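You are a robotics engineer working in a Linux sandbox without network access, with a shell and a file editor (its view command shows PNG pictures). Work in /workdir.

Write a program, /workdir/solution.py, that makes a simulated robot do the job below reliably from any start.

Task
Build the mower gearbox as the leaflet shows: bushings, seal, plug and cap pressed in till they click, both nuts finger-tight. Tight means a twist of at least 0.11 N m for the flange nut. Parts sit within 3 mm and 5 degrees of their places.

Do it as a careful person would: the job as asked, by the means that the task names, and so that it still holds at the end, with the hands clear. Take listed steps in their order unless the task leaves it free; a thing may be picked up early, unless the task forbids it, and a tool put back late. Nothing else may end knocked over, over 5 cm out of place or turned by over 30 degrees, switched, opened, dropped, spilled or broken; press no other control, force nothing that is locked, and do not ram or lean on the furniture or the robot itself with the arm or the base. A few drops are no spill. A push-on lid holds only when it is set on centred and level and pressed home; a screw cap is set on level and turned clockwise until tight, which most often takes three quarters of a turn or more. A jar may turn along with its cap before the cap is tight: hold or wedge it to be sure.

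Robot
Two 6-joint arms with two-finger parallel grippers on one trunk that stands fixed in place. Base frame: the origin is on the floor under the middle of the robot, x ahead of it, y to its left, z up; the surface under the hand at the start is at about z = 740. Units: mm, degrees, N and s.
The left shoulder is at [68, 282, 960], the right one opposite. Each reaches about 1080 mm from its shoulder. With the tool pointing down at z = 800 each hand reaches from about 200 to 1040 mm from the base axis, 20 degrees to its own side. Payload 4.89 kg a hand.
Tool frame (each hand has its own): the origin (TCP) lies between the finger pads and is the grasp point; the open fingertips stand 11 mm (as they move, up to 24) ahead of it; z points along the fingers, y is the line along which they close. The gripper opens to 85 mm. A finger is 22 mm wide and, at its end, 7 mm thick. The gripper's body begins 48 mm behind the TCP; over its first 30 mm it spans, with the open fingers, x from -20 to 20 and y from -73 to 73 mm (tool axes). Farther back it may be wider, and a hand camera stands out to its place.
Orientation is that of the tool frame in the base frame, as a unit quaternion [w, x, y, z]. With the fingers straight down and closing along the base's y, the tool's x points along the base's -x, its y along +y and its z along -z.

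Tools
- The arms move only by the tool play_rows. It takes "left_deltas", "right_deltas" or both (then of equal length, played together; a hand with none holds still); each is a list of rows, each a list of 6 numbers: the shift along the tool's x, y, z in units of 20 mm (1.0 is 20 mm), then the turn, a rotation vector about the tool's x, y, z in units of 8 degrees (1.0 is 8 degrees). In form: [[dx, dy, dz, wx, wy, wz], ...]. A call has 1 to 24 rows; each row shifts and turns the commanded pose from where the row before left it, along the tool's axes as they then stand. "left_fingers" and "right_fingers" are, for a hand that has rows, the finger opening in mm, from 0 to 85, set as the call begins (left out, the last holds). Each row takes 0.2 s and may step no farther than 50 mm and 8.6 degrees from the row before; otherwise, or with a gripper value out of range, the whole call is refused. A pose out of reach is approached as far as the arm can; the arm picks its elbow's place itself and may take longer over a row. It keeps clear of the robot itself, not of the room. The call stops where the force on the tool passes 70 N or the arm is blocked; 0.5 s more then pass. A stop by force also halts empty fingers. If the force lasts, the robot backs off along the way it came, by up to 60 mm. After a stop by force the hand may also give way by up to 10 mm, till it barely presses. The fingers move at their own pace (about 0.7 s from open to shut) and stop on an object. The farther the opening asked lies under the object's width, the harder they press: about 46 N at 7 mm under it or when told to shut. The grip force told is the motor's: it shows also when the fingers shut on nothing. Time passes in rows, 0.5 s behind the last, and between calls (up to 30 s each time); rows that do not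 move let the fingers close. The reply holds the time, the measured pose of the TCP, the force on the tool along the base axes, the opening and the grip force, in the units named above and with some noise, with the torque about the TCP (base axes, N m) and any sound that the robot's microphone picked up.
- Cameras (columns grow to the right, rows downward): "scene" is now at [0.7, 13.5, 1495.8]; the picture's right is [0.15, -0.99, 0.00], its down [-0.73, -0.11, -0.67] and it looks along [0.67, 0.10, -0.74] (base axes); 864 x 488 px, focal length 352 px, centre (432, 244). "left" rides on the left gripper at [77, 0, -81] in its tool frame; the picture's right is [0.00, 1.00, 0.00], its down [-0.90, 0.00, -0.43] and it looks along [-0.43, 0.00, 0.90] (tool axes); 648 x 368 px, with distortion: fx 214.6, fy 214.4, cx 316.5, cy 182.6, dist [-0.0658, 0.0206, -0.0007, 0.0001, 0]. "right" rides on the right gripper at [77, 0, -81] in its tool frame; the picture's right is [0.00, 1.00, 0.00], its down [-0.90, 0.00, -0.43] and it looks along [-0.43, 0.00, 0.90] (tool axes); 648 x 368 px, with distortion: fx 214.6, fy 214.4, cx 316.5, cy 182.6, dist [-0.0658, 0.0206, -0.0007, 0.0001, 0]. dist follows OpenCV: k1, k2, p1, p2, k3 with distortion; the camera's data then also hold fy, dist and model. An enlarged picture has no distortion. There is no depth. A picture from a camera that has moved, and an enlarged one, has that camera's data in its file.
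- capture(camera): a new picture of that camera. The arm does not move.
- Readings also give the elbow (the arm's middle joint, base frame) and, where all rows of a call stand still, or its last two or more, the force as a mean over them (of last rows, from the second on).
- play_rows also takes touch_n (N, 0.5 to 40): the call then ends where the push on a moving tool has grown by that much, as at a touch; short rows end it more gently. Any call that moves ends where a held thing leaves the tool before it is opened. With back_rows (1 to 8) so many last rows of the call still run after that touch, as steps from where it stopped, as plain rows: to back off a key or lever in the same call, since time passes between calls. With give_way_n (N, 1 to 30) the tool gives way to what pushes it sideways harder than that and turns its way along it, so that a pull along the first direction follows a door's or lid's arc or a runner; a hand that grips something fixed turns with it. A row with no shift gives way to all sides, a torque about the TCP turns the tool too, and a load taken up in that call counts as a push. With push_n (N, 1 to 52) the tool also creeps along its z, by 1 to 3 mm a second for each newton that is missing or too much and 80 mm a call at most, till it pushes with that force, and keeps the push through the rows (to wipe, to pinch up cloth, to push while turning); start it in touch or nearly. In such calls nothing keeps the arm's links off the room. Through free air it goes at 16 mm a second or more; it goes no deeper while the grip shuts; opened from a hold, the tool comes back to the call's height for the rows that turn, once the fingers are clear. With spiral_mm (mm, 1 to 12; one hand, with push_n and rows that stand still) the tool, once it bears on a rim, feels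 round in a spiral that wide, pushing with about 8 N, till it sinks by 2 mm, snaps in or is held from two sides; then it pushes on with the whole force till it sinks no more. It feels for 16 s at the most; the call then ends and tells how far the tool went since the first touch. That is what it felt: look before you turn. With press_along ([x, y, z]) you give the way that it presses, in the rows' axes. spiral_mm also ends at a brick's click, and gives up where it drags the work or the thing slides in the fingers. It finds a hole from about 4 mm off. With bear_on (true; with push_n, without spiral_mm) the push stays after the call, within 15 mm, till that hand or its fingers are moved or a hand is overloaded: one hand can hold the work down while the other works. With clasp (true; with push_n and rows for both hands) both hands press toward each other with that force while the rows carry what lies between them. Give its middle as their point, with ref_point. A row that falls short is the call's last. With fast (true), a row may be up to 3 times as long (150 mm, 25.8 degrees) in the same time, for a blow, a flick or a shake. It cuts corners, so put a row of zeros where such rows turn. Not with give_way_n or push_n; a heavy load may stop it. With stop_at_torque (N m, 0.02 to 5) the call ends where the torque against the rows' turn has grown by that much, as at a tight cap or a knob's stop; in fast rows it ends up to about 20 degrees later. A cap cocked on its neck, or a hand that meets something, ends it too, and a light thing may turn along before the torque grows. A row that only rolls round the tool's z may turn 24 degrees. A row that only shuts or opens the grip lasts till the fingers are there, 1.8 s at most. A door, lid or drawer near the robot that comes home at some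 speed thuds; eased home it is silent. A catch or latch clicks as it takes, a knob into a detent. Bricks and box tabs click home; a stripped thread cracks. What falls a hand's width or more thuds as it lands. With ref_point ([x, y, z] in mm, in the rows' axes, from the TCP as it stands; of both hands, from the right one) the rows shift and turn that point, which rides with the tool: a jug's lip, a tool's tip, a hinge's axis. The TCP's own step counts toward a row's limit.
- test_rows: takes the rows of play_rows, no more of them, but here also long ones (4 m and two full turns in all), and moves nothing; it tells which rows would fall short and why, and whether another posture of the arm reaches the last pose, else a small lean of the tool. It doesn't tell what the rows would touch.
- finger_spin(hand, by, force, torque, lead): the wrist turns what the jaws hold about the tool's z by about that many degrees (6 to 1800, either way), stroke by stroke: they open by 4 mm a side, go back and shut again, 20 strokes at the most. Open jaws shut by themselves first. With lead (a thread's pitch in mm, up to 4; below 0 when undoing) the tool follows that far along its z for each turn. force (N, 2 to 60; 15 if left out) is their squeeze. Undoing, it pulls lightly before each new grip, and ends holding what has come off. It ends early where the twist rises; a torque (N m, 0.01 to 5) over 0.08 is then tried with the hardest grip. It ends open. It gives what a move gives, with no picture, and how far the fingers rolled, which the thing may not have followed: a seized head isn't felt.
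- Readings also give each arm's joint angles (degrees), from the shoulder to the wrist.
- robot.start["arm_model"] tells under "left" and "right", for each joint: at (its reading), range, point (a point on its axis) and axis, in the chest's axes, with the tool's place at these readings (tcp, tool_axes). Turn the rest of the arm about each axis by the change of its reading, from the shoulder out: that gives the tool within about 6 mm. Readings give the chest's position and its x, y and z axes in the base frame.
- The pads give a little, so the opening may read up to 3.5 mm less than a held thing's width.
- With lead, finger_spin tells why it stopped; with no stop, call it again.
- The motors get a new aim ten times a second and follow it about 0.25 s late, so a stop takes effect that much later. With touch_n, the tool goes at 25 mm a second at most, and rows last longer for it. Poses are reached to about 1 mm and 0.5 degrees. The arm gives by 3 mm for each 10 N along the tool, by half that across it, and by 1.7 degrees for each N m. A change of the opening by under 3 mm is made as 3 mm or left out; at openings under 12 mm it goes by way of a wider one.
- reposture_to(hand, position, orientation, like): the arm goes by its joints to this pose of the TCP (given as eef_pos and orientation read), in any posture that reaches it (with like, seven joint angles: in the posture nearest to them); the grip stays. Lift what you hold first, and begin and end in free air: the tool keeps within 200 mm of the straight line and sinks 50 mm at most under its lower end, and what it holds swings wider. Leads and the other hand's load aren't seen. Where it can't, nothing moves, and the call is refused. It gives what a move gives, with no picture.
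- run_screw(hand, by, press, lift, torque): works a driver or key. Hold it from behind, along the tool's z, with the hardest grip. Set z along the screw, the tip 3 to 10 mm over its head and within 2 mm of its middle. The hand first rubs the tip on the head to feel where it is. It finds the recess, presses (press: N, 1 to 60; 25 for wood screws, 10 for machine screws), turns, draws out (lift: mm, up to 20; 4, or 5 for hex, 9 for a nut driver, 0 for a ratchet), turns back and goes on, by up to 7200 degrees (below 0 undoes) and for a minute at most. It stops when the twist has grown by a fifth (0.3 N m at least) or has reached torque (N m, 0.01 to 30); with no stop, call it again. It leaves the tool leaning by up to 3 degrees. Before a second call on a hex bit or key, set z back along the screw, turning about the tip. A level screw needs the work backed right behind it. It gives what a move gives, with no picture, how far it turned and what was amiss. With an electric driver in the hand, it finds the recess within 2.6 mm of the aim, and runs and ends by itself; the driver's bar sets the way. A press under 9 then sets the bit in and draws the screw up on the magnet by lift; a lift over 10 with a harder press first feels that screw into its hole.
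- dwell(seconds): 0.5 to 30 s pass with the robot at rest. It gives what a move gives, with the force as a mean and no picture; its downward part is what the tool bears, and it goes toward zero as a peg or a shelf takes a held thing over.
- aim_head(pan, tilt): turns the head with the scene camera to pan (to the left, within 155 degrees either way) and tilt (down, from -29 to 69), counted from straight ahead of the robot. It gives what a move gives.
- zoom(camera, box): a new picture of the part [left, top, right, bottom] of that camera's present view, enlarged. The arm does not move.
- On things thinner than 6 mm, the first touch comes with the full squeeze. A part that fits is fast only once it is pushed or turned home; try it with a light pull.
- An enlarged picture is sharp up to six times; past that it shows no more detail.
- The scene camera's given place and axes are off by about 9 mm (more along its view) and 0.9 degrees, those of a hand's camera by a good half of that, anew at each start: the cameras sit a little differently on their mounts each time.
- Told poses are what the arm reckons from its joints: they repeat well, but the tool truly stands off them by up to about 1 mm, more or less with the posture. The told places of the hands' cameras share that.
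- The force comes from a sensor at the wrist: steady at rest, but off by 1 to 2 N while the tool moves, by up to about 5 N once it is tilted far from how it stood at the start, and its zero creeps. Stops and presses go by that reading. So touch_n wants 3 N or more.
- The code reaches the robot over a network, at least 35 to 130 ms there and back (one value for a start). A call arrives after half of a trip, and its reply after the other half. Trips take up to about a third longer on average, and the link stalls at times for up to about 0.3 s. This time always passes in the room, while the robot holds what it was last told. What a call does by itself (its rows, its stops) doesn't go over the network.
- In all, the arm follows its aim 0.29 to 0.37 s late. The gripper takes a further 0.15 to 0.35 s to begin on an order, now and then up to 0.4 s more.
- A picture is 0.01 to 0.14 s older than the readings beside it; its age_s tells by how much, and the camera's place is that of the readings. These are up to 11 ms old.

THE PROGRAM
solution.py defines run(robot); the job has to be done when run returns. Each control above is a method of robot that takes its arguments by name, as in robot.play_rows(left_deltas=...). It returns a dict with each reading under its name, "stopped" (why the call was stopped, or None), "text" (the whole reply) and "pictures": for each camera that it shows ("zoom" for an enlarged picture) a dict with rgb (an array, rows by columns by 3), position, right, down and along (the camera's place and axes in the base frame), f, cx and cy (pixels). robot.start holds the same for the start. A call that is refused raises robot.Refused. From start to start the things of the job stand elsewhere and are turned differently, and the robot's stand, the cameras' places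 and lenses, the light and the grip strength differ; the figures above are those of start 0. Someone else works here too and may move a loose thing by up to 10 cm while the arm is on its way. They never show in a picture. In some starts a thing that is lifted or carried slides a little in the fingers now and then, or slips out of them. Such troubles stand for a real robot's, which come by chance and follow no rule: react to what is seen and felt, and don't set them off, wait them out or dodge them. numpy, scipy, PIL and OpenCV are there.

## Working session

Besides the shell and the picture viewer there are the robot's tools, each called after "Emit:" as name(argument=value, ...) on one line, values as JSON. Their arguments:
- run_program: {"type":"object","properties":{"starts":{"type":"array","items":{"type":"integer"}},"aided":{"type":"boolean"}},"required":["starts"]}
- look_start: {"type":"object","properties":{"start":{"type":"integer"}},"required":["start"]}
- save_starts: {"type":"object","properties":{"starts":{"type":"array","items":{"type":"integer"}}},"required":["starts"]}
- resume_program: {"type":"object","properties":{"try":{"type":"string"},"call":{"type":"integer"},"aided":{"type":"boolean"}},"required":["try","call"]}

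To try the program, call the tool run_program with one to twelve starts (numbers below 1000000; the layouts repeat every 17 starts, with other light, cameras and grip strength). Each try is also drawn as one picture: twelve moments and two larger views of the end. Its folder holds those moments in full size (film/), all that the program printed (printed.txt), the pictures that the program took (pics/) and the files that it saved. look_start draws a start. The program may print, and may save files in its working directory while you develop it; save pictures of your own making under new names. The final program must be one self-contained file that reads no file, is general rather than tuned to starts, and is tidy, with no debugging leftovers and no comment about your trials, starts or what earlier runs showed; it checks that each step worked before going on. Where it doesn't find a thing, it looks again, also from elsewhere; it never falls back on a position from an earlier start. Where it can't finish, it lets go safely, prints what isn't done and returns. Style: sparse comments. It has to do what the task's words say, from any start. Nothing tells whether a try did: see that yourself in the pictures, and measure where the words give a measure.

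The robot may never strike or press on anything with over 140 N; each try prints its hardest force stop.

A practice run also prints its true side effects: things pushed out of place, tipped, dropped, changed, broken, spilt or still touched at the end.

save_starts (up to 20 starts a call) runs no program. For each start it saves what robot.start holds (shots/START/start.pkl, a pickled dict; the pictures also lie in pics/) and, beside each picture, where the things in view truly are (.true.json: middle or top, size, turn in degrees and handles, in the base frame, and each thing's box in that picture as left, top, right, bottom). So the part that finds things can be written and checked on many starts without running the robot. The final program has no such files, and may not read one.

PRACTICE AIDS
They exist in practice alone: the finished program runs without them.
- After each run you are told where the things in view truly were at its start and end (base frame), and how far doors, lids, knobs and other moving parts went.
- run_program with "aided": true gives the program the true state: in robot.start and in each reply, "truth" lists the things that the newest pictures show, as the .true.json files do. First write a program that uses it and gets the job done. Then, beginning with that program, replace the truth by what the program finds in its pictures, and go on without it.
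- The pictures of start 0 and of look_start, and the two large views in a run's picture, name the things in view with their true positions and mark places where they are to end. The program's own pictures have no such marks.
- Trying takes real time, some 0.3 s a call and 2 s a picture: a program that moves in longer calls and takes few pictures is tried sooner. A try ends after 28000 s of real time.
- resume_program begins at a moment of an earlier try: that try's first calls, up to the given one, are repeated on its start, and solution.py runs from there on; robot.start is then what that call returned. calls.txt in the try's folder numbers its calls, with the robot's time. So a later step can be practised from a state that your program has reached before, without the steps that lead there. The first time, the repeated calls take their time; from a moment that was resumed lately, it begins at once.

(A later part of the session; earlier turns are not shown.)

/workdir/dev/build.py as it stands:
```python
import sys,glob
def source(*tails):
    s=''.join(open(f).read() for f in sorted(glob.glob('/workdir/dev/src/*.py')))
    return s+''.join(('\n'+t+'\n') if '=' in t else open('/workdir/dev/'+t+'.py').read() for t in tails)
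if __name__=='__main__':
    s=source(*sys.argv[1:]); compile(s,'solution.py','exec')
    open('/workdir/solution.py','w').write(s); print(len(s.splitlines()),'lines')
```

```bash
cd /workdir; sed -n 361,700p dev/src/60_worker.py
```

```text
        self.take_stock(groups, low, high)

    def lost(self, thing):
        """Notes that a thing is not where it was thought to be."""
        self.doubt = thing
        if thing.shape in KIT and thing in self.bench.loose:
            self.bench.loose.remove(thing)
        return Trouble(f"the {thing.shape.name} is not where it was")

    def inspect(self, hand, thing, yaw, fingers=None):
        """Measures a loose thing from above."""
        large = thing.shape not in KIT
        self.look_at(hand, apply(thing.T, (0, 0, min(thing.shape.height, 50))), yaw, 235, 0, 6 * large, fingers=fingers)
        view, others = hand.snap(thing.skin(), 14), self.things(thing)
        seen = Thing(thing.shape, level(thing.T, self.bench.foot(hand.camera.bench, thing.place)))
        if large:
            spot_casting(seen, view, 10, others)
            support = fit_ends(seen, view)
            better, T = spot_leaning(seen, view, others) if support < 0.85 else (0, None)
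            if better > support + 0.07:
                support, seen.T = better, T
        else:
            support = spot(seen, view, 10, others)
            support -= 0.12 * max(off_colour(seen, [view]) - 1.5, 0)
        note("inspect", thing.shape.name, support, seen.place - thing.place, lean(seen.T))
        show("inspect", view, [seen], others)
        if support < (0.5 if thing.examined or large else 0.65):
            raise self.lost(thing)
        thing.T = seen.T

    def measure_gearbox(self, hand):
        casting, view = self.casting(), hand.snap(self.case.skin(), 16)
        seen = Thing(casting.shape, above(casting.T, hand.camera.bench - self.case.place[2]))
        start, others = seen.T, self.things(casting, self.case)
        support = spot_casting(seen, view, 22, others)
        if not self.built:
            support = fit_ends(seen, view)
        note("case", support, gap(start, seen.T), seen.place)
        show("case", view, [seen], others)
        if support < 0.5:
            raise self.lost(casting)
        self.shift_gearbox(above(seen.T, start[2, 3] - seen.place[2]))


class Handler(Finder):
    """Takes things up and puts them down."""

    def __init__(self, robot):
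        super().__init__(robot)
        self.chance, self.missed = np.random.default_rng(0), []

    def holder(self):
        return next((hand for hand in self.hands if hand.load), None)

    def grasps(self, thing, pitch, grip):
        """The ways to take a thing with room for the hand, the best first."""
        cloud, plans = self.cloud(thing.place, thing), []
        if thing.shape not in KIT:
            skin = thing.shape.skin
            jutting = (skin[:, 2] > grip.tip + 4) & (np.abs(skin[:, 0] - grip.x) > 20)
            cloud = np.vstack([cloud, apply(thing.T, skin[jutting])])
        yaws = heading(thing.T) + grip.phase + np.arange(0, 360, grip.every or 15)
        for hand, yaw, pitch in product(self.hands, yaws, {pitch, -pitch}):
            T = grasp_pose(thing, grip, yaw, pitch)
            if not (hand.reaches(T) and hand.reaches(above(T, 100), -12)) or apply(T, BACK)[:, 2].min() < BENCH + 15:
                continue
            for spare in (18, 9):
                opening = min(grip.width + spare, 85)
                room = clearance(T, opening, cloud)
                if room > 3.5:
                    merit = min(room, 14) + spare / 3 - abs(hand.roll(T)) / 25 - hand.stretch(T) / 100 - self.parked(hand)
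                    plans.append(Plan(merit - 2 * self.venture(hand, T, opening), thing, hand, grip, yaw, pitch, opening))
                    break
        return sorted(plans, key=lambda plan: -plan.merit)

    def take(self, plan):
        _, thing, hand, grip, yaw, pitch, opening = plan
        note("plan", thing.shape.name, hand.name, plan.merit, yaw, pitch, opening, thing.place)
        self.inspect(hand, thing, yaw, opening)
        askew = lean(thing.T) > 0.5
        self.seize(hand, thing, grasp_pose(thing, grip, yaw, pitch), grip, opening)
        hand.misses = 2 * askew

    def seize(self, hand, thing, goal, grip, opening):
        up, others = np.array([0, 0, 1]) if thing.shape in KIT else thing.T[:3, 2], self.things(thing)
        self.travel(hand, move(*up * (thing.skin()[:, 2].max() + 8 - hand.lowest(goal))) @ goal, opening)
        seen, view = Thing(thing.shape, thing.T), hand.snap(thing.skin(), 6)
        support = fit_level(seen, [view], STANDING, (2, 1.5, 1, 0.6, 0.4), others)
        note("second", support, gap(goal, move(*seen.middle - thing.middle) @ goal)[:3], view.sees(thing, others, 0.3))
        show("second", view, [seen], others)
        if view.sees(thing, others, 0.3) and (support < min(0.35, usual(thing) / 2) or norm(seen.middle - thing.middle) > 3):
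            raise self.lost(thing)
        if hand.lower(goal, 10, 0, 5) > 2.5:
            self.doubt = thing
            raise Trouble(f"something is in the way of the {thing.shape.name}")
        asked = max(grip.width - grip.squeeze, 0)
        hand.grip(asked)
        note("gripped", hand.opening, hand.read("grip_force"), hand.read("ft_force"), gap(goal, hand.pose))
        if not max(grip.width - 5, asked + 0.7) < hand.opening < grip.width + 2.5:
            hand.grip(opening)
            raise self.lost(thing)
        hand.load, hand.grasp, hand.width, hand.misses = thing, grip, hand.opening, 0
        hand.hold = inv(hand.pose) @ thing.T
        hand.hold[1, 3] -= apply(hand.hold, (grip.x, grip.y, grip.tip))[1]
        if grip.every:
            hand.hold = hand.hold @ turn(z=wrap(heading(hand.pose @ DOWN) - heading(thing.T) - grip.phase, grip.every))
        if thing in self.bench.loose:
            self.bench.loose.remove(thing)
        thing.T = hand.pose @ hand.hold
        self.learn_load(hand)

    def pinch(self, thing, loosely=False):
        """Takes up a part that does not stand as it should, if there is room; best so that it can be stood up."""
        shape, own, plans = thing.shape, apply(thing.T, thing.shape.body()), []
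        cloud = self.surroundings(thing)
        rated = [(firmness - way_costs(shape, inv(T) @ thing.T, grip.width)[1].min() + self.chance.normal(0, 0.3), T, grip)
                 for firmness, T, grip in pinches(thing, loosely) if apply(T, BACK)[:, 2].min() > own[:, 2].min() + 12]
        close = cloud[norm(cloud - thing.middle, axis=1) < shape.size + 35]
        for merit, T, grip in sorted(rated, key=lambda hit: -hit[0]):
            if plans and merit < max(plan[0] for plan in plans) or len(plans) > 120:
                break
            hands = (hand for hand in self.hands if hand.reaches(T) and hand.reaches(above(T, 110), -12))
            if clearance(T, grip.width + 7, close) < 1.5 or clearance(T, grip.width + 3, own[::3]) < 0.5:
                continue
            for hand, spare in product(hands, (16, 7)):
                opening = min(grip.width + spare, 85)
                room = min(hand.room(T, opening, cloud), clearance(above(T, 14), opening, own[::3]) + 1)
                if room > 1.5:
                    awkward = abs(hand.roll(T)) / 120 + hand.stretch(T) / 700 + 0.3 * self.parked(hand)
                    awkward += max(-hand.side * apply(T, BACK)[:, 1].mean() - 250, 0) / 50
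                    awkward += 2 * sum(norm(gap(P, T)[:3]) < 30 and P[:3, 2] @ T[:3, 2] > 0.95 for P in self.missed)
                    plans.append((merit - 5 / room - awkward - self.venture(hand, T, opening) + spare / 16, hand, T, grip, opening))
        if not plans:
            return False
        merit, hand, T, grip, opening = max(plans, key=lambda plan: plan[0])
        note("pinch", shape.name, hand.name, merit, lean(T @ DOWN), grip, opening, way_costs(shape, inv(T) @ thing.T, grip.width)[1].min())
        thing.T, T = (above(P, hand.camera.bench - BENCH) for P in (thing.T, T))
        self.missed.append(T)
        self.seize(hand, thing, T, grip, opening)
        self.missed.pop()
        return True

    def rake(self, thing):
        """Drags a part out of a corner with the shut fingertips on its top, if there is room for that."""
        hand, body, cloud = self.hand_for(thing.middle), apply(thing.T, thing.shape.body()), self.surroundings(thing)
        top = body[body[:, 2] > body[:, 2].max() - 1].mean(0)
        close = cloud[norm(cloud - thing.middle, axis=1) < thing.shape.size + 55]
        walls = np.vstack([close[(close[:, 2] > body[:, 2].min() + 2) & (close[:, 2] < top[2] + 3)],
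                           *(apply(self.case.T, ring(6, 0, x)[:, :3]) for x in BORES)])
        holds = [(T, grip.width + 7) for firmness, T, grip in pinches(thing) if lean(T @ DOWN) < 1 and firmness > 2]

        def overrun(shift):
            return inside(np.vstack([body, body + shift]), walls).max()

        def promise(shift):
            room = max(clearance(move(*shift) @ T, opening, close) for T, opening in holds[::len(holds) // 120 + 1])
            return min(room, 4) - norm(shift) / 40 - max(overrun(shift), 0) + self.chance.normal(0, 0.2)

        shifts = [turn(z=heading(self.case.T) + a)[:3, 0] * length for a in range(0, 360, 15) for length in (8, 16, 24, 40)]
        shifts = sorted((shift for shift in shifts if overrun(shift) < max(overrun(0), 0) + 1.5), key=promise)[:-13:-1]
        yaws = sorted(range(-165, 181, 15), key=lambda yaw: abs(wrap(yaw, 180)))
        for shift, yaw, ahead in product(shifts, yaws, (0, 2.5, 5)):
            start = tool(top + ahead * shift / norm(shift) + (0, 0, fingertip(0)), bearing(shift) + yaw)
            if all(hand.reaches(T) and hand.room(T, 0, cloud) > 1.2 for T in (start, move(*shift) @ start)):
                note("rake", thing.shape.name, shift, yaw, ahead, promise(shift))
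                self.travel(hand, above(start, 15), 0)
                hand.lower(start, 4)
                self.rig.play({hand: hand.rows([(move(*shift) @ hand.aim, 2)])}, push_n=5)
                hand.aim = hand.pose
                hand.go((above(hand.aim, 20), 10))
                thing.T = move(*0.7 * shift) @ thing.T
                if not self.examine(thing):
                    raise self.lost(thing)
                return True
        return False

    def sight_load(self, hand):
        """A picture of the load, and a frame where the fingers pinch it, in the load's own axes."""
        view = hand.snap(hand.load.skin(), 12)
        view.blockers.remove(hand.load)
        return view, inv(hand.hold) @ move(*apply(hand.hold, (hand.grasp.x, hand.grasp.y, hand.grasp.tip + 4)))

    def learn_load(self, hand):
        """Notes how the load looks while its place in the fingers is still known."""
        (view, frame), seen = self.sight_load(hand), Thing(hand.load.shape, hand.load.T)
        groups = [[seen.T @ frame @ move(y=y) @ inv(frame)] for y in (0, -0.9, 0.9)]
        hand.clarity = fit_best(seen, view, groups, (1, 1, 1, 0.7, 0.2, 3), NEAR_SPANS, self.things(hand.load), frame)
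        hand.seeming = inv(hand.pose) @ seen.T
        note("learn", seen.shape.name, hand.clarity, gap(hand.load.T @ frame, seen.T @ frame))
        show("learn", view, [seen])
        if hand.clarity < 0.42:
            hand.seeming = hand.hold
        elif seen.shape in KIT:
            hand.hold = hand.hold @ turn(z=heading(inv(hand.hold) @ hand.seeming))

    def measure_load(self, hand):
        """Sees whether the load has slid or tipped in the fingers since the last look."""
        shape, (view, frame) = hand.load.shape, self.sight_load(hand)
        before = hand.pose @ hand.seeming @ frame

        def slid(drops, tilts=(0,)):
            return [above(before, -drop) @ turn(y=a) @ inv(frame) for drop, a in product(drops, tilts)]

        seen, tipped = Thing(shape, None), Thing(shape, None)
        groups = [slid([0]), slid(np.arange(-8, 18, 0.8))]
        support = fit_best(seen, view, groups, (2, 0.3, 2, 0.1, 0.005, 2), NEAR_SPANS, frame=frame)
        groups = [[seen.T]] + [slid(np.arange(-2, 9, 1.5), s * np.arange(3, 25, 3)) for s in (1, -1)]
        better = fit_best(tipped, view, groups, (2, 0.3, 2, 0.1, 4, 2), NEAR_SPANS, frame=frame)
        tilt = abs(gap(before, tipped.T @ frame)[4])
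        note("load", shape.name, support, gap(before, seen.T @ frame), better - support, gap(before, tipped.T @ frame))
        if better > max(support + 0.02 + tilt / 100, 0.58) and tilt > 0.8 + 90 / max(shape.height, 2 * shape.radius):
            seen, support = tipped, better
        show("load", view, [seen])
        if support < 0.42:
            raise Trouble(f"the {shape.name} is not seen in the fingers")
        # The distance from the camera is uncertain; within that much a slide is taken to be straight down.
        change = gap(before, seen.T @ frame)
        ray, down = apply(inv(before), view.eye)[::2], -before[2, :3:2]
        along = np.linalg.solve(np.c_[ray / norm(ray), down], change[:3:2])[0]
        limit = 100 / (shape.radius + shape.height)
        x, z = change[:3:2] - ray / norm(ray) * np.clip(along, -limit, limit)
        spin = heading(inv(hand.seeming) @ inv(hand.pose) @ seen.T) * (shape in KIT)
        slide = frame @ move(x, 0, z) @ turn(y=change[4]) @ inv(frame) @ turn(z=spin)
        note("slide", x, z, change[4], spin)
        hand.hold, hand.seeming = hand.hold @ slide, hand.seeming @ slide
        hand.load.T = hand.pose @ hand.hold

    def release(self, hand):
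        thing, hand.load = hand.load, None
        hand.grip(hand.opening + 9)
        return thing

    def burden(self, places):
        """How awkward the loose parts would be to bring to the case if it stood at each of these places."""
        ears = apply(self.case.T, [(x, y, 0) for x, y in STUDS + DOWEL_HOLES]) - self.case.place
        able = np.array([hand.spans(places[:, None] + ears, 10).all(1) for hand in self.hands])
        total = 99.0 * ~able.any(0)
        for thing in self.bench.loose:
            costs = [[0 if hand.spans(thing.place) else 0.3 if hand.spans(thing.place, -100) else 1] for hand in self.hands]
            total += np.where(able, costs, 1).min(0)
        return total

    def places_for(self, thing):
        """Free places where the hands can get at the thing, the best first; for a small part a little by chance."""
        small, rated = thing.shape in KIT, []
        erect = Thing(thing.shape, move(*thing.middle) if small else level(thing.T, BENCH))
        for crowding, margin in enumerate((75, 45, 30, 18) if small else (45, 30, 18, 10)):
            places = self.bench.free_places(erect, self.things(thing), margin)
            costs = self.burden(places) if thing is self.case else sum(3 * ~hand.spans(places, 50) for hand in self.hands)
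            if small:
                costs = costs + np.maximum(places[:, 0] - 650, 0) / 120 + self.chance.uniform(0, 0.6, len(places))
            rated += zip(costs + crowding + norm(places[:, :2] - erect.place[:2], axis=1) / 400, places)
        return [place for cost, place in sorted(rated, key=lambda pair: pair[0])[:60] if cost < 99]

    def landing(self, hand, thing, hold, width, places):
        """Where and how this hand can put the thing down, if anywhere."""
        groups = [[turn(z=heading(thing.T))]]
        if thing.shape in KIT:
            groups = [[turn(z=a) @ T for a in range(0, 360, 30)] for T in ways_down(thing.shape, hold, width)]
        for group, place in product(groups, places):
            cloud = self.cloud(place, thing)
            poses = [move(*place[:2], hand.camera.bench) @ T @ inv(hold) for T in group]
            poses.sort(key=lambda T: abs(abs(hand.roll(T)) - 70) + norm(gap(hand.aim, T)[3:]) / 3)
            for T in self.chance.permutation(poses) if 45 < lean(group[0]) < 150 else poses:
                spare = lean(T @ DOWN) / 2
                if hand.reaches(T, spare) and hand.reaches(above(T, 110), -12) and hand.room(T, 85, cloud) > 4:
                    free = norm(apply(T @ hold, thing.shape.skin[::9])[:, None] - cloud[::5], axis=2).min(initial=99)
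                    if free > 6 and not self.venture(hand, T, 85):
                        return T @ hold
        return None

    def take_to_move(self, things):
        """Takes up one of these things in any way that lets it be stood at a handier place; tells whether it did."""
        places = {thing: self.places_for(thing) for thing in things}
        for pitch, thing in product(PITCHES, things):
            for grip in [GRIPS[thing.shape]] + [BY_THE_BOSS] * (thing.shape is COVER):
                for plan in self.grasps(thing, pitch, grip):
                    if self.landing(plan.hand, thing, planned_hold(plan), grip.width, places[thing]) is not None:
                        self.take(plan)
                        return True
        return any(thing.shape in KIT and self.pinch(thing) for thing in things)

    def beyond_grasp(self, thing):
        self.doubt = thing
        return Trouble(f"the {thing.shape.name} cannot be got at")

    def put_down(self, hand):
        thing = hand.load
        T = self.landing(hand, thing, hand.hold, hand.grasp.width, self.places_for(thing))
        if T is None:
            raise Trouble(f"there is no place for the {thing.shape.name}")
        note("put down", thing.shape.name, T[:3, 3], lean(T), lean(T @ inv(hand.hold) @ DOWN))
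        self.travel(hand, above(T @ inv(hand.hold), 30))
        with suppress(Trouble):
            self.measure_load(hand)
        goal = T @ inv(hand.hold)
        goal = above(goal, max(hand.camera.bench - hand.lowest(goal), 0))
        hand.go((above(goal, 22), 8), (above(goal, 8), 8))
        if hand.lower(goal, 5, 12) > 5:
            paint(self.bench.sure, apply(T, thing.shape.skin), 10, 0)
            raise Trouble(f"something is in the way of the {thing.shape.name}")
        self.release(hand).T = T
        if thing is not self.case:
            self.bench.loose.append(thing)
        hand.go((above(hand.aim, thing.skin()[:, 2].max() + 8 - hand.lowest(hand.aim)), 12))
        if hand.grasp not in (GRIPS[thing.shape], BY_THE_BOSS) and not self.examine(thing):
            raise self.lost(thing)
```

```bash
cd /workdir; cat dev/src/70_job.py; cat dev/devhooks.py dev/tail_run.py
```

```text
# ---------------------------------------------------------------- the gearbox

# Where a part's foot ends up in the case. Then heights over that place: where it can first touch,
# under which it is surely in, and where teeth or flats that do not match would stop it.
Seat = namedtuple("Seat", "shape x y z entry inside mesh", defaults=(None,))
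LEAFLET = [
    *(Seat(BUSHING, x, 0, 4.3, 7.7, 5.3) for x in BORES),
    Seat(INPUT, BORES[0], 0, 3.5, 12.5, 2.5),
    Seat(IDLER, BORES[1], 0, 3.5, 12.5, 2.5),
    Seat(CLUSTER, BORES[1], 0, 16, 42.5, 2.5, 10.7),
    Seat(OUTPUT, BORES[2], 0, 3.5, 19.5, 2.5, 19.5),
    *(Seat(DOWEL, x, y, 13, 11, 2.5) for x, y in DOWEL_HOLES),
    Seat(COVER, 0, 0, 24, 47, 2.5),
    *(Seat(NUT, x, y, 57, 14, 9.3) for x, y in STUDS),
    Seat(PLUG, BORES[1], 0, 61, 8, 5),
    Seat(SEAL, BORES[2], 0, 69, 22.2, 16),
    Seat(PULLEY, BORES[0], 0, 69, 25.8, 2.5, 13.5),
    Seat(CAP, BORES[0], 0, 84.5, 10.3, 6),
]
PRESSED = (BUSHING, PLUG, SEAL, CAP)
SLID_IN = (INPUT, IDLER, CLUSTER, OUTPUT, DOWEL)
MATES = {CLUSTER: INPUT, OUTPUT: CLUSTER, PULLEY: INPUT}
TWIST, LEAD, THREAD = 0.17, 1.25, 7.4
ATTEMPTS = 12
SETBACKS = (Trouble, ValueError, TypeError, LookupError, ArithmeticError, StopIteration, cv2.error)


class Builder(Handler):
    def __init__(self, robot):
        super().__init__(robot)
        self.done, self.undone = [], 0

    def open_seats(self):
        return [seat for seat in LEAFLET if seat not in self.done]

    def seat_pose(self, seat, yaw=0.0):
        return self.case.T @ move(seat.x, seat.y, seat.z) @ turn(z=yaw)

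    def mate(self, seat):
        return next((other for other in self.built if other.shape is MATES.get(seat.shape)), None)

    def phase(self, seat):
        """A turn in the case that lets a part go on, and after how many degrees the next one comes."""
        if seat.shape not in MATES:
            return 0, 360 if seat.shape is COVER else 15
        mate = heading(inv(self.case.T) @ self.built[self.mate(seat)].T)
        return (mate, 60) if seat.shape is PULLEY else ((180 - wrap(mate, 30) * 12) / 26, 360 / 26)

    def seatings(self, hand, seat, hold):
        """The turns in the case with which this hand can fit the part, the best first."""
        cloud, found = self.cloud(self.case.place), []
        first, every = self.phase(seat)
        for yaw in first + np.arange(0, 359, every):
            T = self.seat_pose(seat, yaw) @ inv(hold)
            if hand.reaches(T) and hand.reaches(above(T, CRUISE - seat.z), -10):
                room = clearance(above(T, 3), min(GRIPS[seat.shape].width + 9, 85), cloud)
                across = abs(wrap(heading(T @ DOWN) - heading(self.case.T), 180))
                found.append((min(room, 8) - across / 30 - abs(hand.roll(T)) / 60, room, yaw))
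        return [yaw for _, room, yaw in sorted(found, reverse=True) if room > 0.5]

    def bring_case(self):
        """Moves the case to where the hands can work on it, if it stands too awkwardly or not level."""
        if not self.holder():
            hand = self.hand_for(self.case.place)
            self.inspect(hand, self.case, heading(self.case.T) + wrap(-heading(self.case.T), 180))
            places = np.array([self.case.place, *self.places_for(self.case)[:1]])
            burden = self.burden(places)
            note("burden", burden, places)
            if burden[0] < burden[-1] + 2.5 and lean(self.case.T) < 0.5:
                return
            if not self.take_to_move([self.case]):
                raise self.beyond_grasp(self.case)
        self.put_down(self.holder())

    def take_out(self):
        """Undoes the last step if its part was only slid in; tells whether it did."""
        seat = self.done[-1]
        if seat.shape not in SLID_IN or self.undone > 8:
            return False
        self.check(seat)
        thing, grip = self.built[seat], GRIPS[seat.shape]._replace(tip=GRIPS[seat.shape].tip + 2)
        for plan in self.grasps(thing, 0, grip)[:1]:
            self.done.pop()
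            self.undone += 1
            self.seize(plan.hand, thing, grasp_pose(thing, grip, plan.yaw), grip, plan.opening)
            del self.built[seat]
            return True
        return False

    def clear_round(self, thing):
        """Takes up something that may keep the fingers from a part; tells whether it did."""
        near = [other for other in self.things(thing) if other.shape in KIT
                and norm(other.skin() - thing.middle, axis=1).min() < thing.shape.size + 35]
        loose = [other for other in near if other in self.bench.loose and self.bench.stands(other)]
        fitted = [other for other in near if other not in self.bench.loose and other.shape in SLID_IN]
        return self.take_to_move(loose) or bool(fitted) and self.take_out()

    def set_right(self, thing):
        """Stands a part up on the bench, in several goes if need be."""
        for _ in range(8):
            if self.bench.stands(thing):
                return
            untried = sum(norm(T[:3, 3] - thing.middle) < 40 for T in self.missed) < 3
            if self.pinch(thing) or self.clear_round(thing) or untried and self.pinch(thing, True):
                self.put_down(self.holder())
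            elif not self.rake(thing):
                break
        if not self.bench.stands(thing):
            self.lost(thing)
            raise Trouble(f"the {thing.shape.name} cannot be stood up")

    def fetch(self, seat):
        """Takes up a part for the seat, if possible so that the same hand can fit it."""
        if seat.shape in self.missing():
            self.look_again(True)
        things = [thing for thing in self.bench.loose if thing.shape is seat.shape]
        if not things:
            raise Trouble(f"the {seat.shape.name} was not found")
        for thing in [thing for thing in self.bench.loose if thing.shape in KIT]:
            if thing in things or overlap(thing, self.case):
                self.set_right(thing)
        if seat != self.open_seats()[0]:
            raise Trouble("earlier steps have been undone")
        things.sort(key=lambda thing: norm(thing.place - self.case.place))
        for pitch, thing in product(PITCHES, things):
            for plan in self.grasps(thing, pitch, GRIPS[seat.shape]):
                if self.seatings(plan.hand, seat, planned_hold(plan)):
                    self.take(plan)
                    return
        if not self.take_to_move(things):
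            raise self.beyond_grasp(things[0])

    def supply(self, seat):
        """A hand that holds a part so that it can fit it; a part that is held badly is put down and taken anew."""
        for _ in range(3):
            if not self.holder():
                self.fetch(seat)
            hand = self.holder()
            if hand.grasp is GRIPS[seat.shape] and hand.misses < 2 and self.seatings(hand, seat, hand.hold):
                return hand
            self.put_down(hand)
        raise Trouble(f"the {seat.shape.name} cannot be brought to its place")

    def hover(self, hand, T):
        """A pose at the height of this one from which the camera sees the gearbox past the load."""
        eye, middle, poses = (T @ hand.mount)[:3, 3], apply(self.case.T, (0, 0, 24)), []
        sideways = sorted((135, -135), key=lambda y: hand.stretch(T @ move(y=-y)))
        for slant, aside in product((12, 18, 5), sideways if hand.load.shape is COVER else [0]):
            ray = (T @ turn(y=-slant))[:3, 2]
            seen = eye + ray * (middle[2] - eye[2]) / ray[2] + aside * T[:3, 1]
            poses.append(move(*(middle - seen)[:2]) @ T)
        return next((P for P in poses if hand.reaches(P, -10) and self.leeway(hand, [T, P]) > 10), T)

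    def work_in(self, hand, seat, goal):
        """Lowers the load into its seat, feeling for the hole and the teeth; returns the height that is left."""
        left, twists = hand.lower(goal, 6 if seat.shape in (NUT, SEAL) else 8), [0.5, -0.25, 0.5]
        while left > seat.inside:
            if seat.mesh and abs(left - seat.mesh) < 3.5:
                if not twists:
                    break
                goal = goal @ hand.hold @ turn(z=twists.pop(0) * self.phase(seat)[1]) @ inv(hand.hold)
                hand.go((above(hand.aim, 5), 5), (above(goal, left + 5), 5))
                left = hand.lower(goal, 8)
                continue
            before = left
            for options in (dict(count=5), dict(spiral_mm=3)):
                if left > max(before - 1.5, seat.inside):
                    hand.press(12, **options)
                    left = hand.pose[2, 3] - goal[2, 3]
                    note("spiral" if "spiral_mm" in options else "push", left, gap(goal, hand.pose))
            goal = move(*hand.pose[:2, 3] - goal[:2, 3]) @ goal
            if left > before - 1.5:
                break
        return left

    def insert(self, hand, seat):
        yaw = self.seatings(hand, seat, hand.hold)[0]

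        def seated(height=0.0):
            return above(self.seat_pose(seat, yaw) @ inv(hand.hold), height)

        self.travel(hand, self.hover(hand, seated(CRUISE - seat.z)))
        hand.misses += 1
        self.measure_load(hand)
        self.measure_gearbox(hand)
        if not any(abs(wrap(other - yaw)) < 1 for other in self.seatings(hand, seat, hand.hold)):
            raise Trouble(f"the {seat.shape.name} cannot be fitted as it is held")
        self.travel(hand, seated(seat.entry + 18))
        self.measure_load(hand)
        hand.go((seated(seat.entry + 14), 6), (seated(seat.entry + 4), 6))
        left = self.work_in(hand, seat, seated())
        if not -4.5 < left <= seat.inside:
            raise Trouble(f"the {seat.shape.name} did not go in")
        self.shift_gearbox(move(*(hand.load.place - self.seat_pose(seat)[:3, 3])[:2]) @ self.casting().T)
        thing = self.built[seat] = self.release(hand)
        thing.T = above(self.seat_pose(seat, heading(inv(self.case.T) @ thing.T)), THREAD * (seat.shape is NUT))

    def upright(self, hand, thing, height, opening, yaws):
        """The fingers straight down on a fitted part's axis, turned as little as room allows."""
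        cloud, point = self.cloud(thing.place, thing), apply(thing.T, (0, 0, height + fingertip(opening)))
        poses = [tool(point, yaw) for yaw in sorted(yaws, key=lambda yaw: abs(wrap(yaw - heading(hand.aim @ DOWN))))]
        poses = [T for T in poses if hand.reaches(T, -8)]
        if not poses:
            raise Trouble(f"the {thing.shape.name} is out of reach")
        return max(poses, key=lambda T: min(clearance(T, opening, cloud), 1))

    def press_home(self, seat):
        """Presses with the fingertips, for the seal astride its shaft, till the part clicks."""
        thing, opening = self.built[seat], 12.5 * (seat.shape is SEAL)
        hand = self.hand_for(thing.place)
        top = self.upright(hand, thing, seat.shape.height, opening, heading(hand.aim @ DOWN) + np.arange(0, 360, 15))
        self.travel(hand, above(top, seat.inside + 4))
        hand.grip(opening)
        if hand.opening > opening + 6:
            raise Trouble(f"the {seat.shape.name} stands too high")
        hand.lower(top, 4)
        for force, count in ((50, 12), (52, 20)):
            hand.press(force, count)
            left = hand.pose[2, 3] - top[2, 3]
            note("press", seat.shape.name, left, self.rig.clicked)
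            if self.rig.clicked:
                break
        if self.rig.play({hand: hand.rows([(above(top, 8), 10), None])}, 2 * opening):
            hand.aim = hand.pose
        hand.settle()
        if self.rig.clicked:
            return
        if seat.shape is SEAL and left < 1.5:
            thing.T = above(thing.T, BENCH - self.case.place[2] + SEAL.height) @ DOWN
            self.bench.loose.append(self.built.pop(seat))
            raise Trouble("the oil seal is upside down")
        raise Trouble(f"the {seat.shape.name} did not click")

    def tighten(self, seat):
        """Runs the nut down, the fingers following it, till the wrist feels the twist."""
        nut, grip, stopped = self.built[seat], GRIPS[NUT], None
        hand = self.hand_for(nut.place)
        pose = self.upright(hand, nut, grip.tip + 0.5, grip.width, heading(nut.T) + np.arange(0, 360, 60))
        self.travel(hand, pose, grip.width + 9)
        over, bottom = pose[2, 3] - nut.place[2], self.seat_pose(seat)[2, 3]
        for _ in range(11):
            nut.T = above(nut.T, -min(LEAD * 300 / 360, nut.place[2] - bottom))
            reply = self.rig.call("finger_spin", hand=hand.name, by=300, force=20, torque=TWIST, lead=LEAD)
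            stopped = reply["stopped"]
            hand.aim = hand.pose
            note("spin", nut.place[2] - bottom, nut.place[2] + over - hand.pose[2, 3], [k for k in reply if k[:4] not in ("left", "righ")])
            if stopped:
                break
            if abs(nut.place[2] + over - hand.aim[2, 3]) > 1:
                hand.go(above(hand.aim, nut.place[2] + over - hand.aim[2, 3]))
        hand.grip(grip.width + 9)
        if "torque asked" not in (stopped or "") or nut.place[2] > bottom + 2.5:
            raise Trouble("the nut did not come tight")
        nut.T = self.seat_pose(seat)

    def check(self, seat):
        """Sees that a part is in its place and how it is turned there."""
        thing = self.built[seat]
        hand = self.hand_for(thing.place)
        for aside in (0, 80):
            self.look_at(hand, apply(thing.T, (0, 0, seat.shape.height)), heading(hand.aim @ DOWN) + aside, 180, 0, 18)
            self.measure_gearbox(hand)
            seen, view, others = Thing(seat.shape, thing.T), hand.snap(thing.skin(), 6), self.things(thing)
            fit(seen, [view], (0.6, 0.6, 1, 0.1, 0.1, 3), (2, 1.5, 1), others)
            support = fit_best(seen, view, phases(seen), (0.6, 0.6, 1, 0.1, 0.1, 3), (1, 0.7, 0.5, 0.3), others)
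            note("verify", seat.shape.name, support, gap(thing.T, seen.T))
            show("verify", view, [seen], others)
            if support > 0.42 and norm(seen.place - thing.place) < 3:
                thing.T = thing.T @ turn(z=heading(inv(thing.T) @ seen.T))
                return
        if seat not in self.done:
            del self.built[seat]
            self.bench.loose += [thing] * (seat.shape is COVER)
            raise self.lost(thing)

    def install(self):
        """Does the next step of the leaflet."""
        seat = self.open_seats()[0]
        if seat in self.built:
            self.check(seat)
        else:
            if self.mate(seat) and not self.holder():
                self.check(self.mate(seat))
            hand = self.supply(seat)
            self.rig.clicked = False
            self.insert(hand, seat)
        if seat.shape in PRESSED:
            self.press_home(seat)
        elif seat.shape is NUT:
            self.tighten(seat)
        else:
            self.check(seat)
        self.done.append(seat)

    def recover(self, looks):
        """Takes up the state that a failed step has left; returns how often it has looked round by now."""
        for hand in self.hands:
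            hand.aim = hand.pose
            if not hand.load and not self.parked(hand):
                hand.grip(hand.opening + 6)
        hand = self.holder()
        if hand and not self.still_held(hand):
            thing, hand.load = hand.load, None
            note("dropped", thing.shape.name, thing.place)
            seat = (self.open_seats() or LEAFLET)[0]
            if thing.shape is seat.shape and lean(thing.T) < 5 and norm((thing.T - self.seat_pose(seat))[:2, 3]) < 6:
                self.built[seat], thing.T = thing, self.seat_pose(seat, heading(inv(self.case.T) @ thing.T))
            else:
                thing.T = level(thing.T, hand.camera.bench)
                self.bench.loose += [thing] * (thing.shape is COVER)
                self.doubt = thing
        if self.doubt is None:
            return looks
        self.look_again(looks % 2 == 1)
        return looks + 1

    def still_held(self, hand):
        if hand.opening < hand.width - 4:
            return False
        try:
            self.measure_load(hand)
        except Trouble:
            return hand.opening > hand.width - 1
        return True

    def persist(self, step):
        """Repeats a step till it has worked."""
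        looks = 0
        for attempt in range(ATTEMPTS):
            try:
                if attempt:
                    looks = self.recover(looks)
                return step()
            except SETBACKS as trouble:
                note("TROUBLE", trouble, "" if isinstance(trouble, Trouble) else "CRASH " + traceback.format_exc())
                if attempt == ATTEMPTS - 1:
                    raise

    def withdraw(self):
        """Puts down what is still held, if need be on whatever is under it, and takes the hands away."""
        hand = self.holder()
        if hand:
            with suppress(Trouble):
                self.put_down(hand)
            if hand.load:
                hand.lower(above(hand.pose, BENCH - hand.lowest(hand.pose)), 5, 0, 5)
                self.release(hand)
        for hand in self.hands:
            self.park(hand)


def run(robot):
    builder = Builder(robot)
    try:
        builder.persist(builder.explore)
        builder.persist(builder.bring_case)
        while builder.open_seats():
            builder.persist(builder.install)
        print("The gearbox is built.")
    except SETBACKS as trouble:
        print(f"Stopped: {trouble}. Not done:", ", ".join(seat.shape.name for seat in builder.open_seats()))
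    try:
        builder.persist(builder.withdraw)
    except SETBACKS as trouble:
        print(f"The hands are not clear: {trouble}.")

import pickle, time, os, traceback
np.set_printoptions(suppress=True, precision=2, linewidth=250)
LOG = open('log.txt', 'w', buffering=1)
def note(*a):
    LOG.write('      ' + ' '.join('%.2f' % x if isinstance(x, (float, np.floating)) else str(x) for x in a) + '\n')
class Spy:
    def __init__(s, robot, n=0): s.r, s.n, s.start, s.Refused, s.t0 = robot, n, robot.start, robot.Refused, time.time(); s.truth = robot.start.get('truth')
    def __getattr__(s, name):
        def f(**k):
            s.n += 1; r = getattr(s.r, name)(**k); s.truth = r.get('truth', s.truth)
            if name not in ('zoom', 'capture'):
                o = ' '.join(f"{a}={len(b) if a.endswith('deltas') else round(b, 1) if isinstance(b, float) else b}" for a, b in k.items()).replace('_deltas', '')
                hs = [h for h in ('left', 'right') if h + '_deltas' in k or k.get('hand') == h]
                st = ' '.join(f"{r[h + '_eef_pos']} F{r[h + '_ft_force']} w{r[h + '_gripper_width']}" for h in hs)
                extra = [l for l in r['text'].split('\n') if not l.startswith(('time', 'left_', 'right_', 'left joints', 'right joints', 'chest', 'head pan'))]
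                LOG.write(f"#{s.n} t={r.get('time')} r={time.time()-s.t0:.0f} {name.replace('play_rows', '')} {o} {st} {' | '.join(extra).replace('the force on the tool changed by as much as was asked; the commanded pose now lies on the row' + chr(39) + 's line, as far along as the tool got', 'TOUCH')}\n")
            return r
        return f
class P(pickle.Pickler):
    def persistent_id(s, o):
        if isinstance(o, Spy): return 'robot'
        if isinstance(o, (type, Shape, Grip)):
            for k, v in globals().items():
                if v is o: return k
class U(pickle.Unpickler):
    def persistent_load(s, k): return s.robot if k == 'robot' else globals()[k]
def save(job, tag):
    n = job.rig.robot.n
    P(open(f'state_{tag}.pkl', 'wb')).dump((n, job)); LOG.write(f'=== state {tag} at call {n}\n')
def load(spy, path):
    u = U(open(path, 'rb')); u.robot = spy; spy.n, job = u.load(); return job
def show(tag, view, things, others=()):
    """dev: overlay picture and everything needed to refit offline"""
    os.makedirs('v', exist_ok=True); n = len(os.listdir('v')) // 2
    im = np.ascontiguousarray(view.rgb[..., ::-1]).copy(); raw = cv2.imencode('.png', im)[1]
    for t in things:
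        for q in view.trace(t, others)[1]: cv2.circle(im, tuple((q * 16).astype(int).tolist()), 10, (0, 255, 0), -1, cv2.LINE_AA, 4)
    cv2.imwrite(f'v/{n:03d}_{tag}.jpg', im)
    P(open(f'v/{n:03d}_{tag}.pkl', 'wb')).dump(dict(png=raw, told=view.told, K=view.K, camera=view.camera, blockers=view.blockers, things=list(things), others=list(others)))
    note('view', n, tag)

CENTRES = [(576,249),(770,197),(855,-20),(608,101),(688,-42),(695,50),(425,143),(637,73),(865,212),(700,-37),(914,2),(527,94),(694,74),(534,37),(825,48),(584,-87),(656,57)]
def layout(robot):
    t = robot.start.get('truth') or []; t = t['things'] if isinstance(t, dict) else t
    for x in t:
        if x['name'] == 'gear case': return int(norm(np.subtract(CENTRES, x['centre'][:2]), axis=1).argmin())
RESUME, LAST = None, 99
_Builder = Builder
def run(robot):
    import resource
    spy = Spy(robot); first = -1
    if RESUME: job = load(spy, RESUME[0]); first = RESUME[1]
    else: job = Builder(spy); job.persist(job.explore)
    try:
        if first < 0: save(job, -1); job.persist(job.bring_case)
        while job.open_seats():
            k = len(job.done)
            save(job, f'{k}u{job.undone}' if job.undone else k); note('mem', resource.getrusage(0).ru_maxrss // 1024, 'cpu', time.process_time())
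            if k == LAST: return
            job.persist(job.install)
        print('The gearbox is built.')
    except SETBACKS as t: print('Stopped', len(job.done), t)
    except Exception: print(traceback.format_exc()); note(traceback.format_exc()); return
    try: job.persist(job.withdraw)
    except Trouble as t: print('not clear', t)
    print('troubles:', [l.strip()[8:70] for l in open('log.txt') if 'TROUBLE' in l][:10])
```

```bash
cd /workdir; cat dev/S.py; echo ------; cat dev/dry.py; echo -----; cat /tmp/r8.py; ls runs/027_start89 | head -50; ls runs | tr '\n' ' '; df -h /workdir | tail -1
```

```text
import sys,pickle,glob,json,time; sys.path.insert(0,'/workdir/dev')
from build import source
open('/tmp/_sol.py','w').write(source())
exec(compile(source(),'/tmp/_sol.py','exec'))
np.set_printoptions(suppress=True,precision=2,linewidth=200)
def draw(view,things,others=(),sc=1,col=(0,255,0),im=None):
    if im is None: im=cv2.resize(view.rgb[...,::-1],None,fx=sc,fy=sc,interpolation=cv2.INTER_CUBIC).copy()
    for t in things:
        for q in view.trace(t,others)[1]: cv2.circle(im,tuple((((q+.5)*sc-.5)*16).astype(int).tolist()),12,col,-1,cv2.LINE_AA,4)
    return im
def sheet(ims,cols,path='/tmp/a.png',w=None):
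    w=w or ims[0].shape[1]; h=int(ims[0].shape[0]*w/ims[0].shape[1]); ims=[cv2.resize(i,(w,h),interpolation=cv2.INTER_AREA) for i in ims]
    while len(ims)%cols: ims.append(ims[0]*0)
    cv2.imwrite(path,np.vstack([np.hstack(ims[k:k+cols]) for k in range(0,len(ims),cols)]))
def label(im,t): cv2.putText(im,t,(4,18),0,.55,(0,0,0),3); cv2.putText(im,t,(4,18),0,.55,(0,255,255),1); return im
NAMES={'gear case':CASE,'gear cover':COVER,'bronze bushing':BUSHING,'input shaft':INPUT,'idler shaft':IDLER,'cluster gear':CLUSTER,'output gear':OUTPUT,'dowel pin':DOWEL,'flange nut':NUT,'vent plug':PLUG,'oil seal':SEAL,'drive pulley':PULLEY,'push cap':CAP}
def truth(start):
    out=[]
    for f in glob.glob(f'/workdir/shots/{start%17}/pics/*.true.json'):
        for t in json.load(open(f))['things']:
            if not any(o['name']==t['name'] and o['centre']==t['centre'] for o in out): out.append(t)
    return out
def view_of(r,fix,w=85): return View(r,fix,[Thing(Shape('g',[],boxes=gripper_boxes(w)[3:]),r['tcp'])])
def load_survey(d):
    o=pickle.load(open(d+'/survey.pkl','rb')); fix={h:Camera() for h in ('left','right')}; V={}; info={}
    for h in fix:
        n,T,raws=o[h+'_cal']; sh={'case':CASE,'cover':COVER}[n]; vs=[view_of(r,fix[h]) for r in raws]; th=Thing(sh,T)
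        q=calibrate(th,vs)
        info[h]=(th,q,vs); V[h]=[view_of(r,fix[h]) for r in o['tiles'][h]]
    return o,fix,V,info
class _U(pickle.Unpickler):
    def persistent_load(s,k): return None if k=='robot' else globals()[k]
    def find_class(s,m,n): return globals()[n] if n in globals() and not m.startswith(('numpy','builtins')) else super().find_class(m,n)
def load_state(p): return _U(open(p,'rb')).load()[1]
def note(*a): print("   ",*["%.2f"%x if isinstance(x,(float,np.floating)) else x for x in a])
def bench_map(job,sc=3):
    B=job.bench; im=np.dstack([B.wood*90+B.sure*25,B.wood*90+B.sure*25,B.wood*90+B.covered*40]).astype('u1')
    for p in B.strangers: ij=np.int32((p[:2]-LOW)/CELL+.5); im[ij[0],ij[1]]=(0,(p[2]>830)*160,min(120+p[2]-740,255))
    im=cv2.resize(im,None,fx=sc,fy=sc,interpolation=cv2.INTER_NEAREST)
    for t in job.things(): ij=np.clip(np.int32((t.skin()[:,:2]-LOW)/CELL*sc+.5),0,np.array(im.shape[:2])-1); im[ij[:,0],ij[:,1]]=(0,255,0)
    return np.ascontiguousarray(im[::-1,::-1])
def pic(f):
    j=json.load(open(f+'.json')); j['rgb']=cv2.imread(f+'.png')[...,::-1].copy(); return j
MOUNT=move(77,0,-81); MOUNT[:3,:3]=np.c_[[0,1,0],[-0.9011,0,-0.4336],[-0.4336,0,0.9011]]
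def view_file(f,cam,w=85):
    p=pic(f); return View(p,cam,[Thing(Shape('g',[],boxes=gripper_boxes(w)[3:]),told_pose(p)@inv(MOUNT))])
def zooms(d): return [f[:-4] for f in sorted(glob.glob(d+'/pics/*_zoom.png'))]
def scan_views(d):
    z=zooms(d)[:16 if int(d.split('/')[-1][:3])<22 else 20]; cams=[Camera(),Camera()]
    return [[view_file(f,cams[k]) for f in z[k::2]] for k in (0,1)]
def show(*a): pass
def load_view(f):
    d=_U(open(f,'rb')).load(); T=d['told']; K=d['K']
    p=dict(rgb=cv2.imdecode(d['png'],1)[...,::-1].copy(),position=T[:3,3],right=T[:3,0],down=T[:3,1],along=T[:3,2],f=K[0,0],cx=K[0,2],cy=K[1,2])
    return View(p,d['camera'],d['blockers']),d['things'],d['others']
------
"""Dry run of the planner: no pictures, no physics."""
exec(open('/workdir/dev/S.py').read())
import os
VERB=False; LOGS=[]
def note(*a):
    LOGS.append(a)
    if VERB: print('     ',*[round(x,1) if isinstance(x,float) else x for x in a])
class Fake:
    class Refused(Exception): pass
    def __init__(s,n):
        s.start=pickle.load(open(f'/workdir/shots/{n}/start.pkl','rb')); s.t=0; s.obj={}; s.calls=0; s.state=dict(s.start); s.job=None; s.worst=[]; s.pics=0
    def pose(s,h):
        T=move(*s.state[h+'_eef_pos']); T[:3,:3]=Rotation.from_quat(np.roll(s.state[h+'_orientation'],-1)).as_matrix(); return T
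    def set(s,h,T): s.state[h+'_eef_pos']=T[:3,3].tolist(); s.state[h+'_orientation']=np.roll(Rotation.from_matrix(T[:3,:3]).as_quat(),1).tolist()
    def reply(s,stopped=None): s.calls+=1; s.t+=.62; return dict(s.state,text='heard: snap',stopped=stopped)
    def play_rows(s,**k):
        for hand in s.job.hands:
            h=hand.name
            if h+'_fingers' in k:
                w=k[h+'_fingers']; o=s.obj.get(h,0)
                if w>o+1: s.obj[h]=o=0
                s.state[h+'_gripper_width']=max(w,o)
            T=s.pose(h)
            for r in k.get(h+'_deltas',[]):
                v=np.array(r)*[20,20,20,8,8,8]; assert norm(v[:3])<=50 and norm(v[3:])<=8.6,v
                T=T@screw(v)
                if norm(v)>0: s.watch(hand,T)
            s.set(h,T)
        s.t+=.2*max(len(k.get(h+'_deltas',[])) for h in('left','right'))
        return s.reply()
    def watch(s,hand,T):
        job=s.job; p=T[:3,3]
        if hand.stretch(T)>812 or hand.stretch(T)<230 or abs(hand.roll(T))>172: s.worst.append(('reach',round(hand.stretch(T)),round(hand.roll(T)),s.tag))
        if job.case is None: return
        others=[t for t in job.things(hand.load,*job.near)]
        cloud=np.vstack([s.leaflet]+[t.skin() for t in others if norm(t.place[:2]-p[:2])<330])
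        c=clearance(T,s.state[hand.name+'_gripper_width'],cloud)
        if c<0.4: s.worst.append(('hit',round(c,1),s.tag,p.round().tolist()))
        if hand.load:
            L=T@hand.hold; q=apply(inv(L),cloud); sh=hand.load.shape
            if sh in KIT and norm(L[:2,3]-job.case.place[:2])>95 and ((norm(q[:,:2],axis=1)<sh.radius+2)&(q[:,2]>-3)&(q[:,2]<sh.height)).any(): s.worst.append(('load',s.tag,p.round().tolist()))
    def finger_spin(s,hand,**k): T=s.pose(hand); s.set(hand,above(T,-2)); s.t+=150; return s.reply('torque asked')
class NoView:
    blockers=[]
class Dry(Builder):
    near=()
    def inspect(s,hand,thing,yaw,fingers=None):
        s.look_at(hand,apply(thing.T,(0,0,min(thing.shape.height,50))),yaw,235,0,6*(thing.shape not in KIT),fingers); s.rig.robot.obj[hand.name]=0
    def measure_gearbox(s,hand): pass
    def measure_load(s,hand): pass
    def take(s,plan):
        s.near=(plan.thing,); s.want=plan.grip.width; super().take(plan); s.want=0; s.near=()
    def put_down(s,hand): s.near=(hand.load,); super().put_down(hand); s.near=()
    def insert(s,hand,seat): s.near=(hand.load,); super().insert(hand,seat)
    def look_again(s,e): note('look again'); s.doubt=None
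_grip=Hand.grip
def grip(h,o):
    job=h.rig.robot.job
    if getattr(job,'want',0) and o<job.want: h.rig.robot.obj[h.name]=job.want
    _grip(h,o)
Hand.grip=grip
def lower(h,goal,force,beyond=6,step=3): h.rig.play({h:h.rows([(goal,step),None,None])}); h.rig.robot.t+=.6; return 0.
Hand.lower=lower
def snap(h,*a): h.rig.robot.t+=.3; h.rig.robot.pics+=1; return NoView()
Hand.snap=snap
def fit(*a,**k): return 1
def fit_best(*a,**k): return 1
def phases(t): return []
def world(n,job):
    B=job.bench; tr=truth(n); byname={s.name:s for s in (CASE,COVER,*KIT)}
    idler=[t for t in tr if t['name']=='idler shaft'][0]['centre']
    leaf=np.array([(idler[0]+105+s*.5,idler[1]+y,740+s*.866) for s in range(0,298,8) for y in range(-105,106,8)])
    job.rig.robot.leaflet=leaf
    if os.path.exists(f'/tmp/bench{n}.pkl'):
        cT,loose,rT,B.covered,B.wood,B.sure,B.strangers=pickle.load(open(f'/tmp/bench{n}.pkl','rb'))
        job.case=Thing(CASE,cT); B.loose=[Thing(byname[a],T) for a,T in loose]; B.rack=Thing(RACK,rT)
        if n==10:
            [t for t in B.loose if t.shape is INPUT][0].T=move(1060,240,740)
            B.strangers=B.strangers[norm(B.strangers[:,:2]-(1060,240),axis=1)>1]
    else:
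        for t in tr:
            th=Thing(NAMES[t['name']],move(*t['centre'][:2],t['foot_top_z'][0])@turn(z=t['yaw']))
            if th.shape is CASE: job.case=th
            else: B.loose.append(th)
        B.rack=Thing(RACK,move(idler[0]-25,idler[1],740)); B.strangers=leaf
        paint(B.sure,np.vstack([t.skin() for t in job.things()]),60,1); paint(B.covered,leaf,2,1)
        for sh in KIT:
            if sum(t.shape is sh for t in B.loose)<KIT[sh][0]:
                th=Thing(sh,move(700,0,740)); P=B.free_places(th,job.things(),30); th.T=move(*P[len(P)//2]); B.loose.append(th)
    for t in job.things(): t.T=above(t.T,(746 if t.place[2]>743.5 else 740)-t.place[2])
def dry(n):
    LOGS.clear(); r=Fake(n); job=r.job=Dry(r); world(n,job); t0=time.time(); r.tag='case'
    try:
        for h in job.hands: job.park(h)
        job.persist(job.bring_case)
        for seat in LEAFLET:
            r.tag=seat.shape.name; job.persist(job.install,seat)
        job.withdraw()
    except Trouble as t: print('STOP',r.tag,t)
    w={}
    for x in r.worst: w.setdefault((x[0],[y for y in x if isinstance(y,str)][1]),x)
    print(n,'sim %.0f s, calls %d, pics %d, cpu %.0f'%(r.t,r.calls,r.pics,time.time()-t0),'burden',[a[1] for a in LOGS if a[0]=='burden'],
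      'down',[(a[1],a[2][:2].round().tolist()) for a in LOGS if a[0]=='put down'],'pitched',[(a[1],a[5]) for a in LOGS if a[0]=='plan' and a[5]],'trouble',[str(a[1]) for a in LOGS if a[0]=='TROUBLE'][:3],list(w.values()))
    return job
if __name__=='__main__':
    VERB='-v' in sys.argv
    for n in [int(a) for a in sys.argv[1:] if a!='-v'] or range(17): dry(n)
-----
exec(open('/tmp/r2.py').read().split("if __name__")[0])
for s,view in ((79,116),(82,109)):
    job,t=at('026',s,10,view)
    print('==',s,'in case',apply(inv(job.case.T),t.middle),'axis',(inv(job.case.T)@t.T)[:3,2],'case hd %.0f'%heading(job.case.T))
    T=t.T.copy(); tr(job.pinch,t); t.T=T; tr(job.pinch,t,True); t.T=T
    if job.missed:
        P=job.missed[-1]; print('tool in case',(inv(job.case.T)@P)[:3].round(2)); q=apply(inv(P)@t.T,t.shape.body()); print('share',((abs(q[:,0])<11)&(q[:,2]<24)).mean(), q.min(0),q.max(0))
    t0=time.time(); V=job.vantages(job.hands[0],t.middle,ledges(t.middle,NUT,job.things(t)),job.things(t)); print([apply(inv(job.case.T),(P@job.hands[0].mount)[:3,3]) for P in V],time.time()-t0)
calls.txt
film
film.png
log.txt
pics
printed.txt
solution.py
state_-1.pkl
state_0.pkl
state_1.pkl
state_2.pkl
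state_3.pkl
v
001_start0 003_start0 004_start5 004_start7 005_start1 005_start2 005_start3 005_start4 005_start6 005_start8 006_start5 006_start7 007_start5 008_start10 008_start8 009_start0 009_start1 009_start10 009_start12 009_start2 009_start3 009_start4 009_start8 010_start5 010_start7 011_start5 011_start7 012_start7 013_start7 014_start7 015_start7 016_start7 017_start7 018_start18 018_start19 018_start23 018_start25 018_start26 018_start27 018_start29 018_start31 019_start28 019_start30 019_start32 019_start34 019_start35 019_start36 019_start40 019_start42 019_start43 019_start44 019_start46 019_start48 020_start28 020_start34 020_start40 021_start51 021_start52 021_start53 021_start54 021_start55 021_start56 021_start57 021_start58 021_start59 021_start60 021_start61 021_start62 022_start63 022_start65 022_start76 023_start63 023_start64 023_start65 023_start66 023_start67 023_start68 023_start69 023_start70 023_start71 023_start72 023_start73 023_start76 024_start77 024_start78 024_start79 024_start80 024_start81 024_start82 024_start83 024_start84 024_start85 024_start86 024_start87 024_start88 025_start79 026_start77 026_start78 026_start79 026_start80 026_start81 026_start82 026_start83 026_start84 026_start85 026_start86 026_start87 026_start88 027_start100 027_start89 027_start90 027_start91 027_start92 027_start93 027_start94 027_start95 027_start96 027_start97 027_start98 027_start99 /dev/vda        252G   16G   66G  20% /
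```

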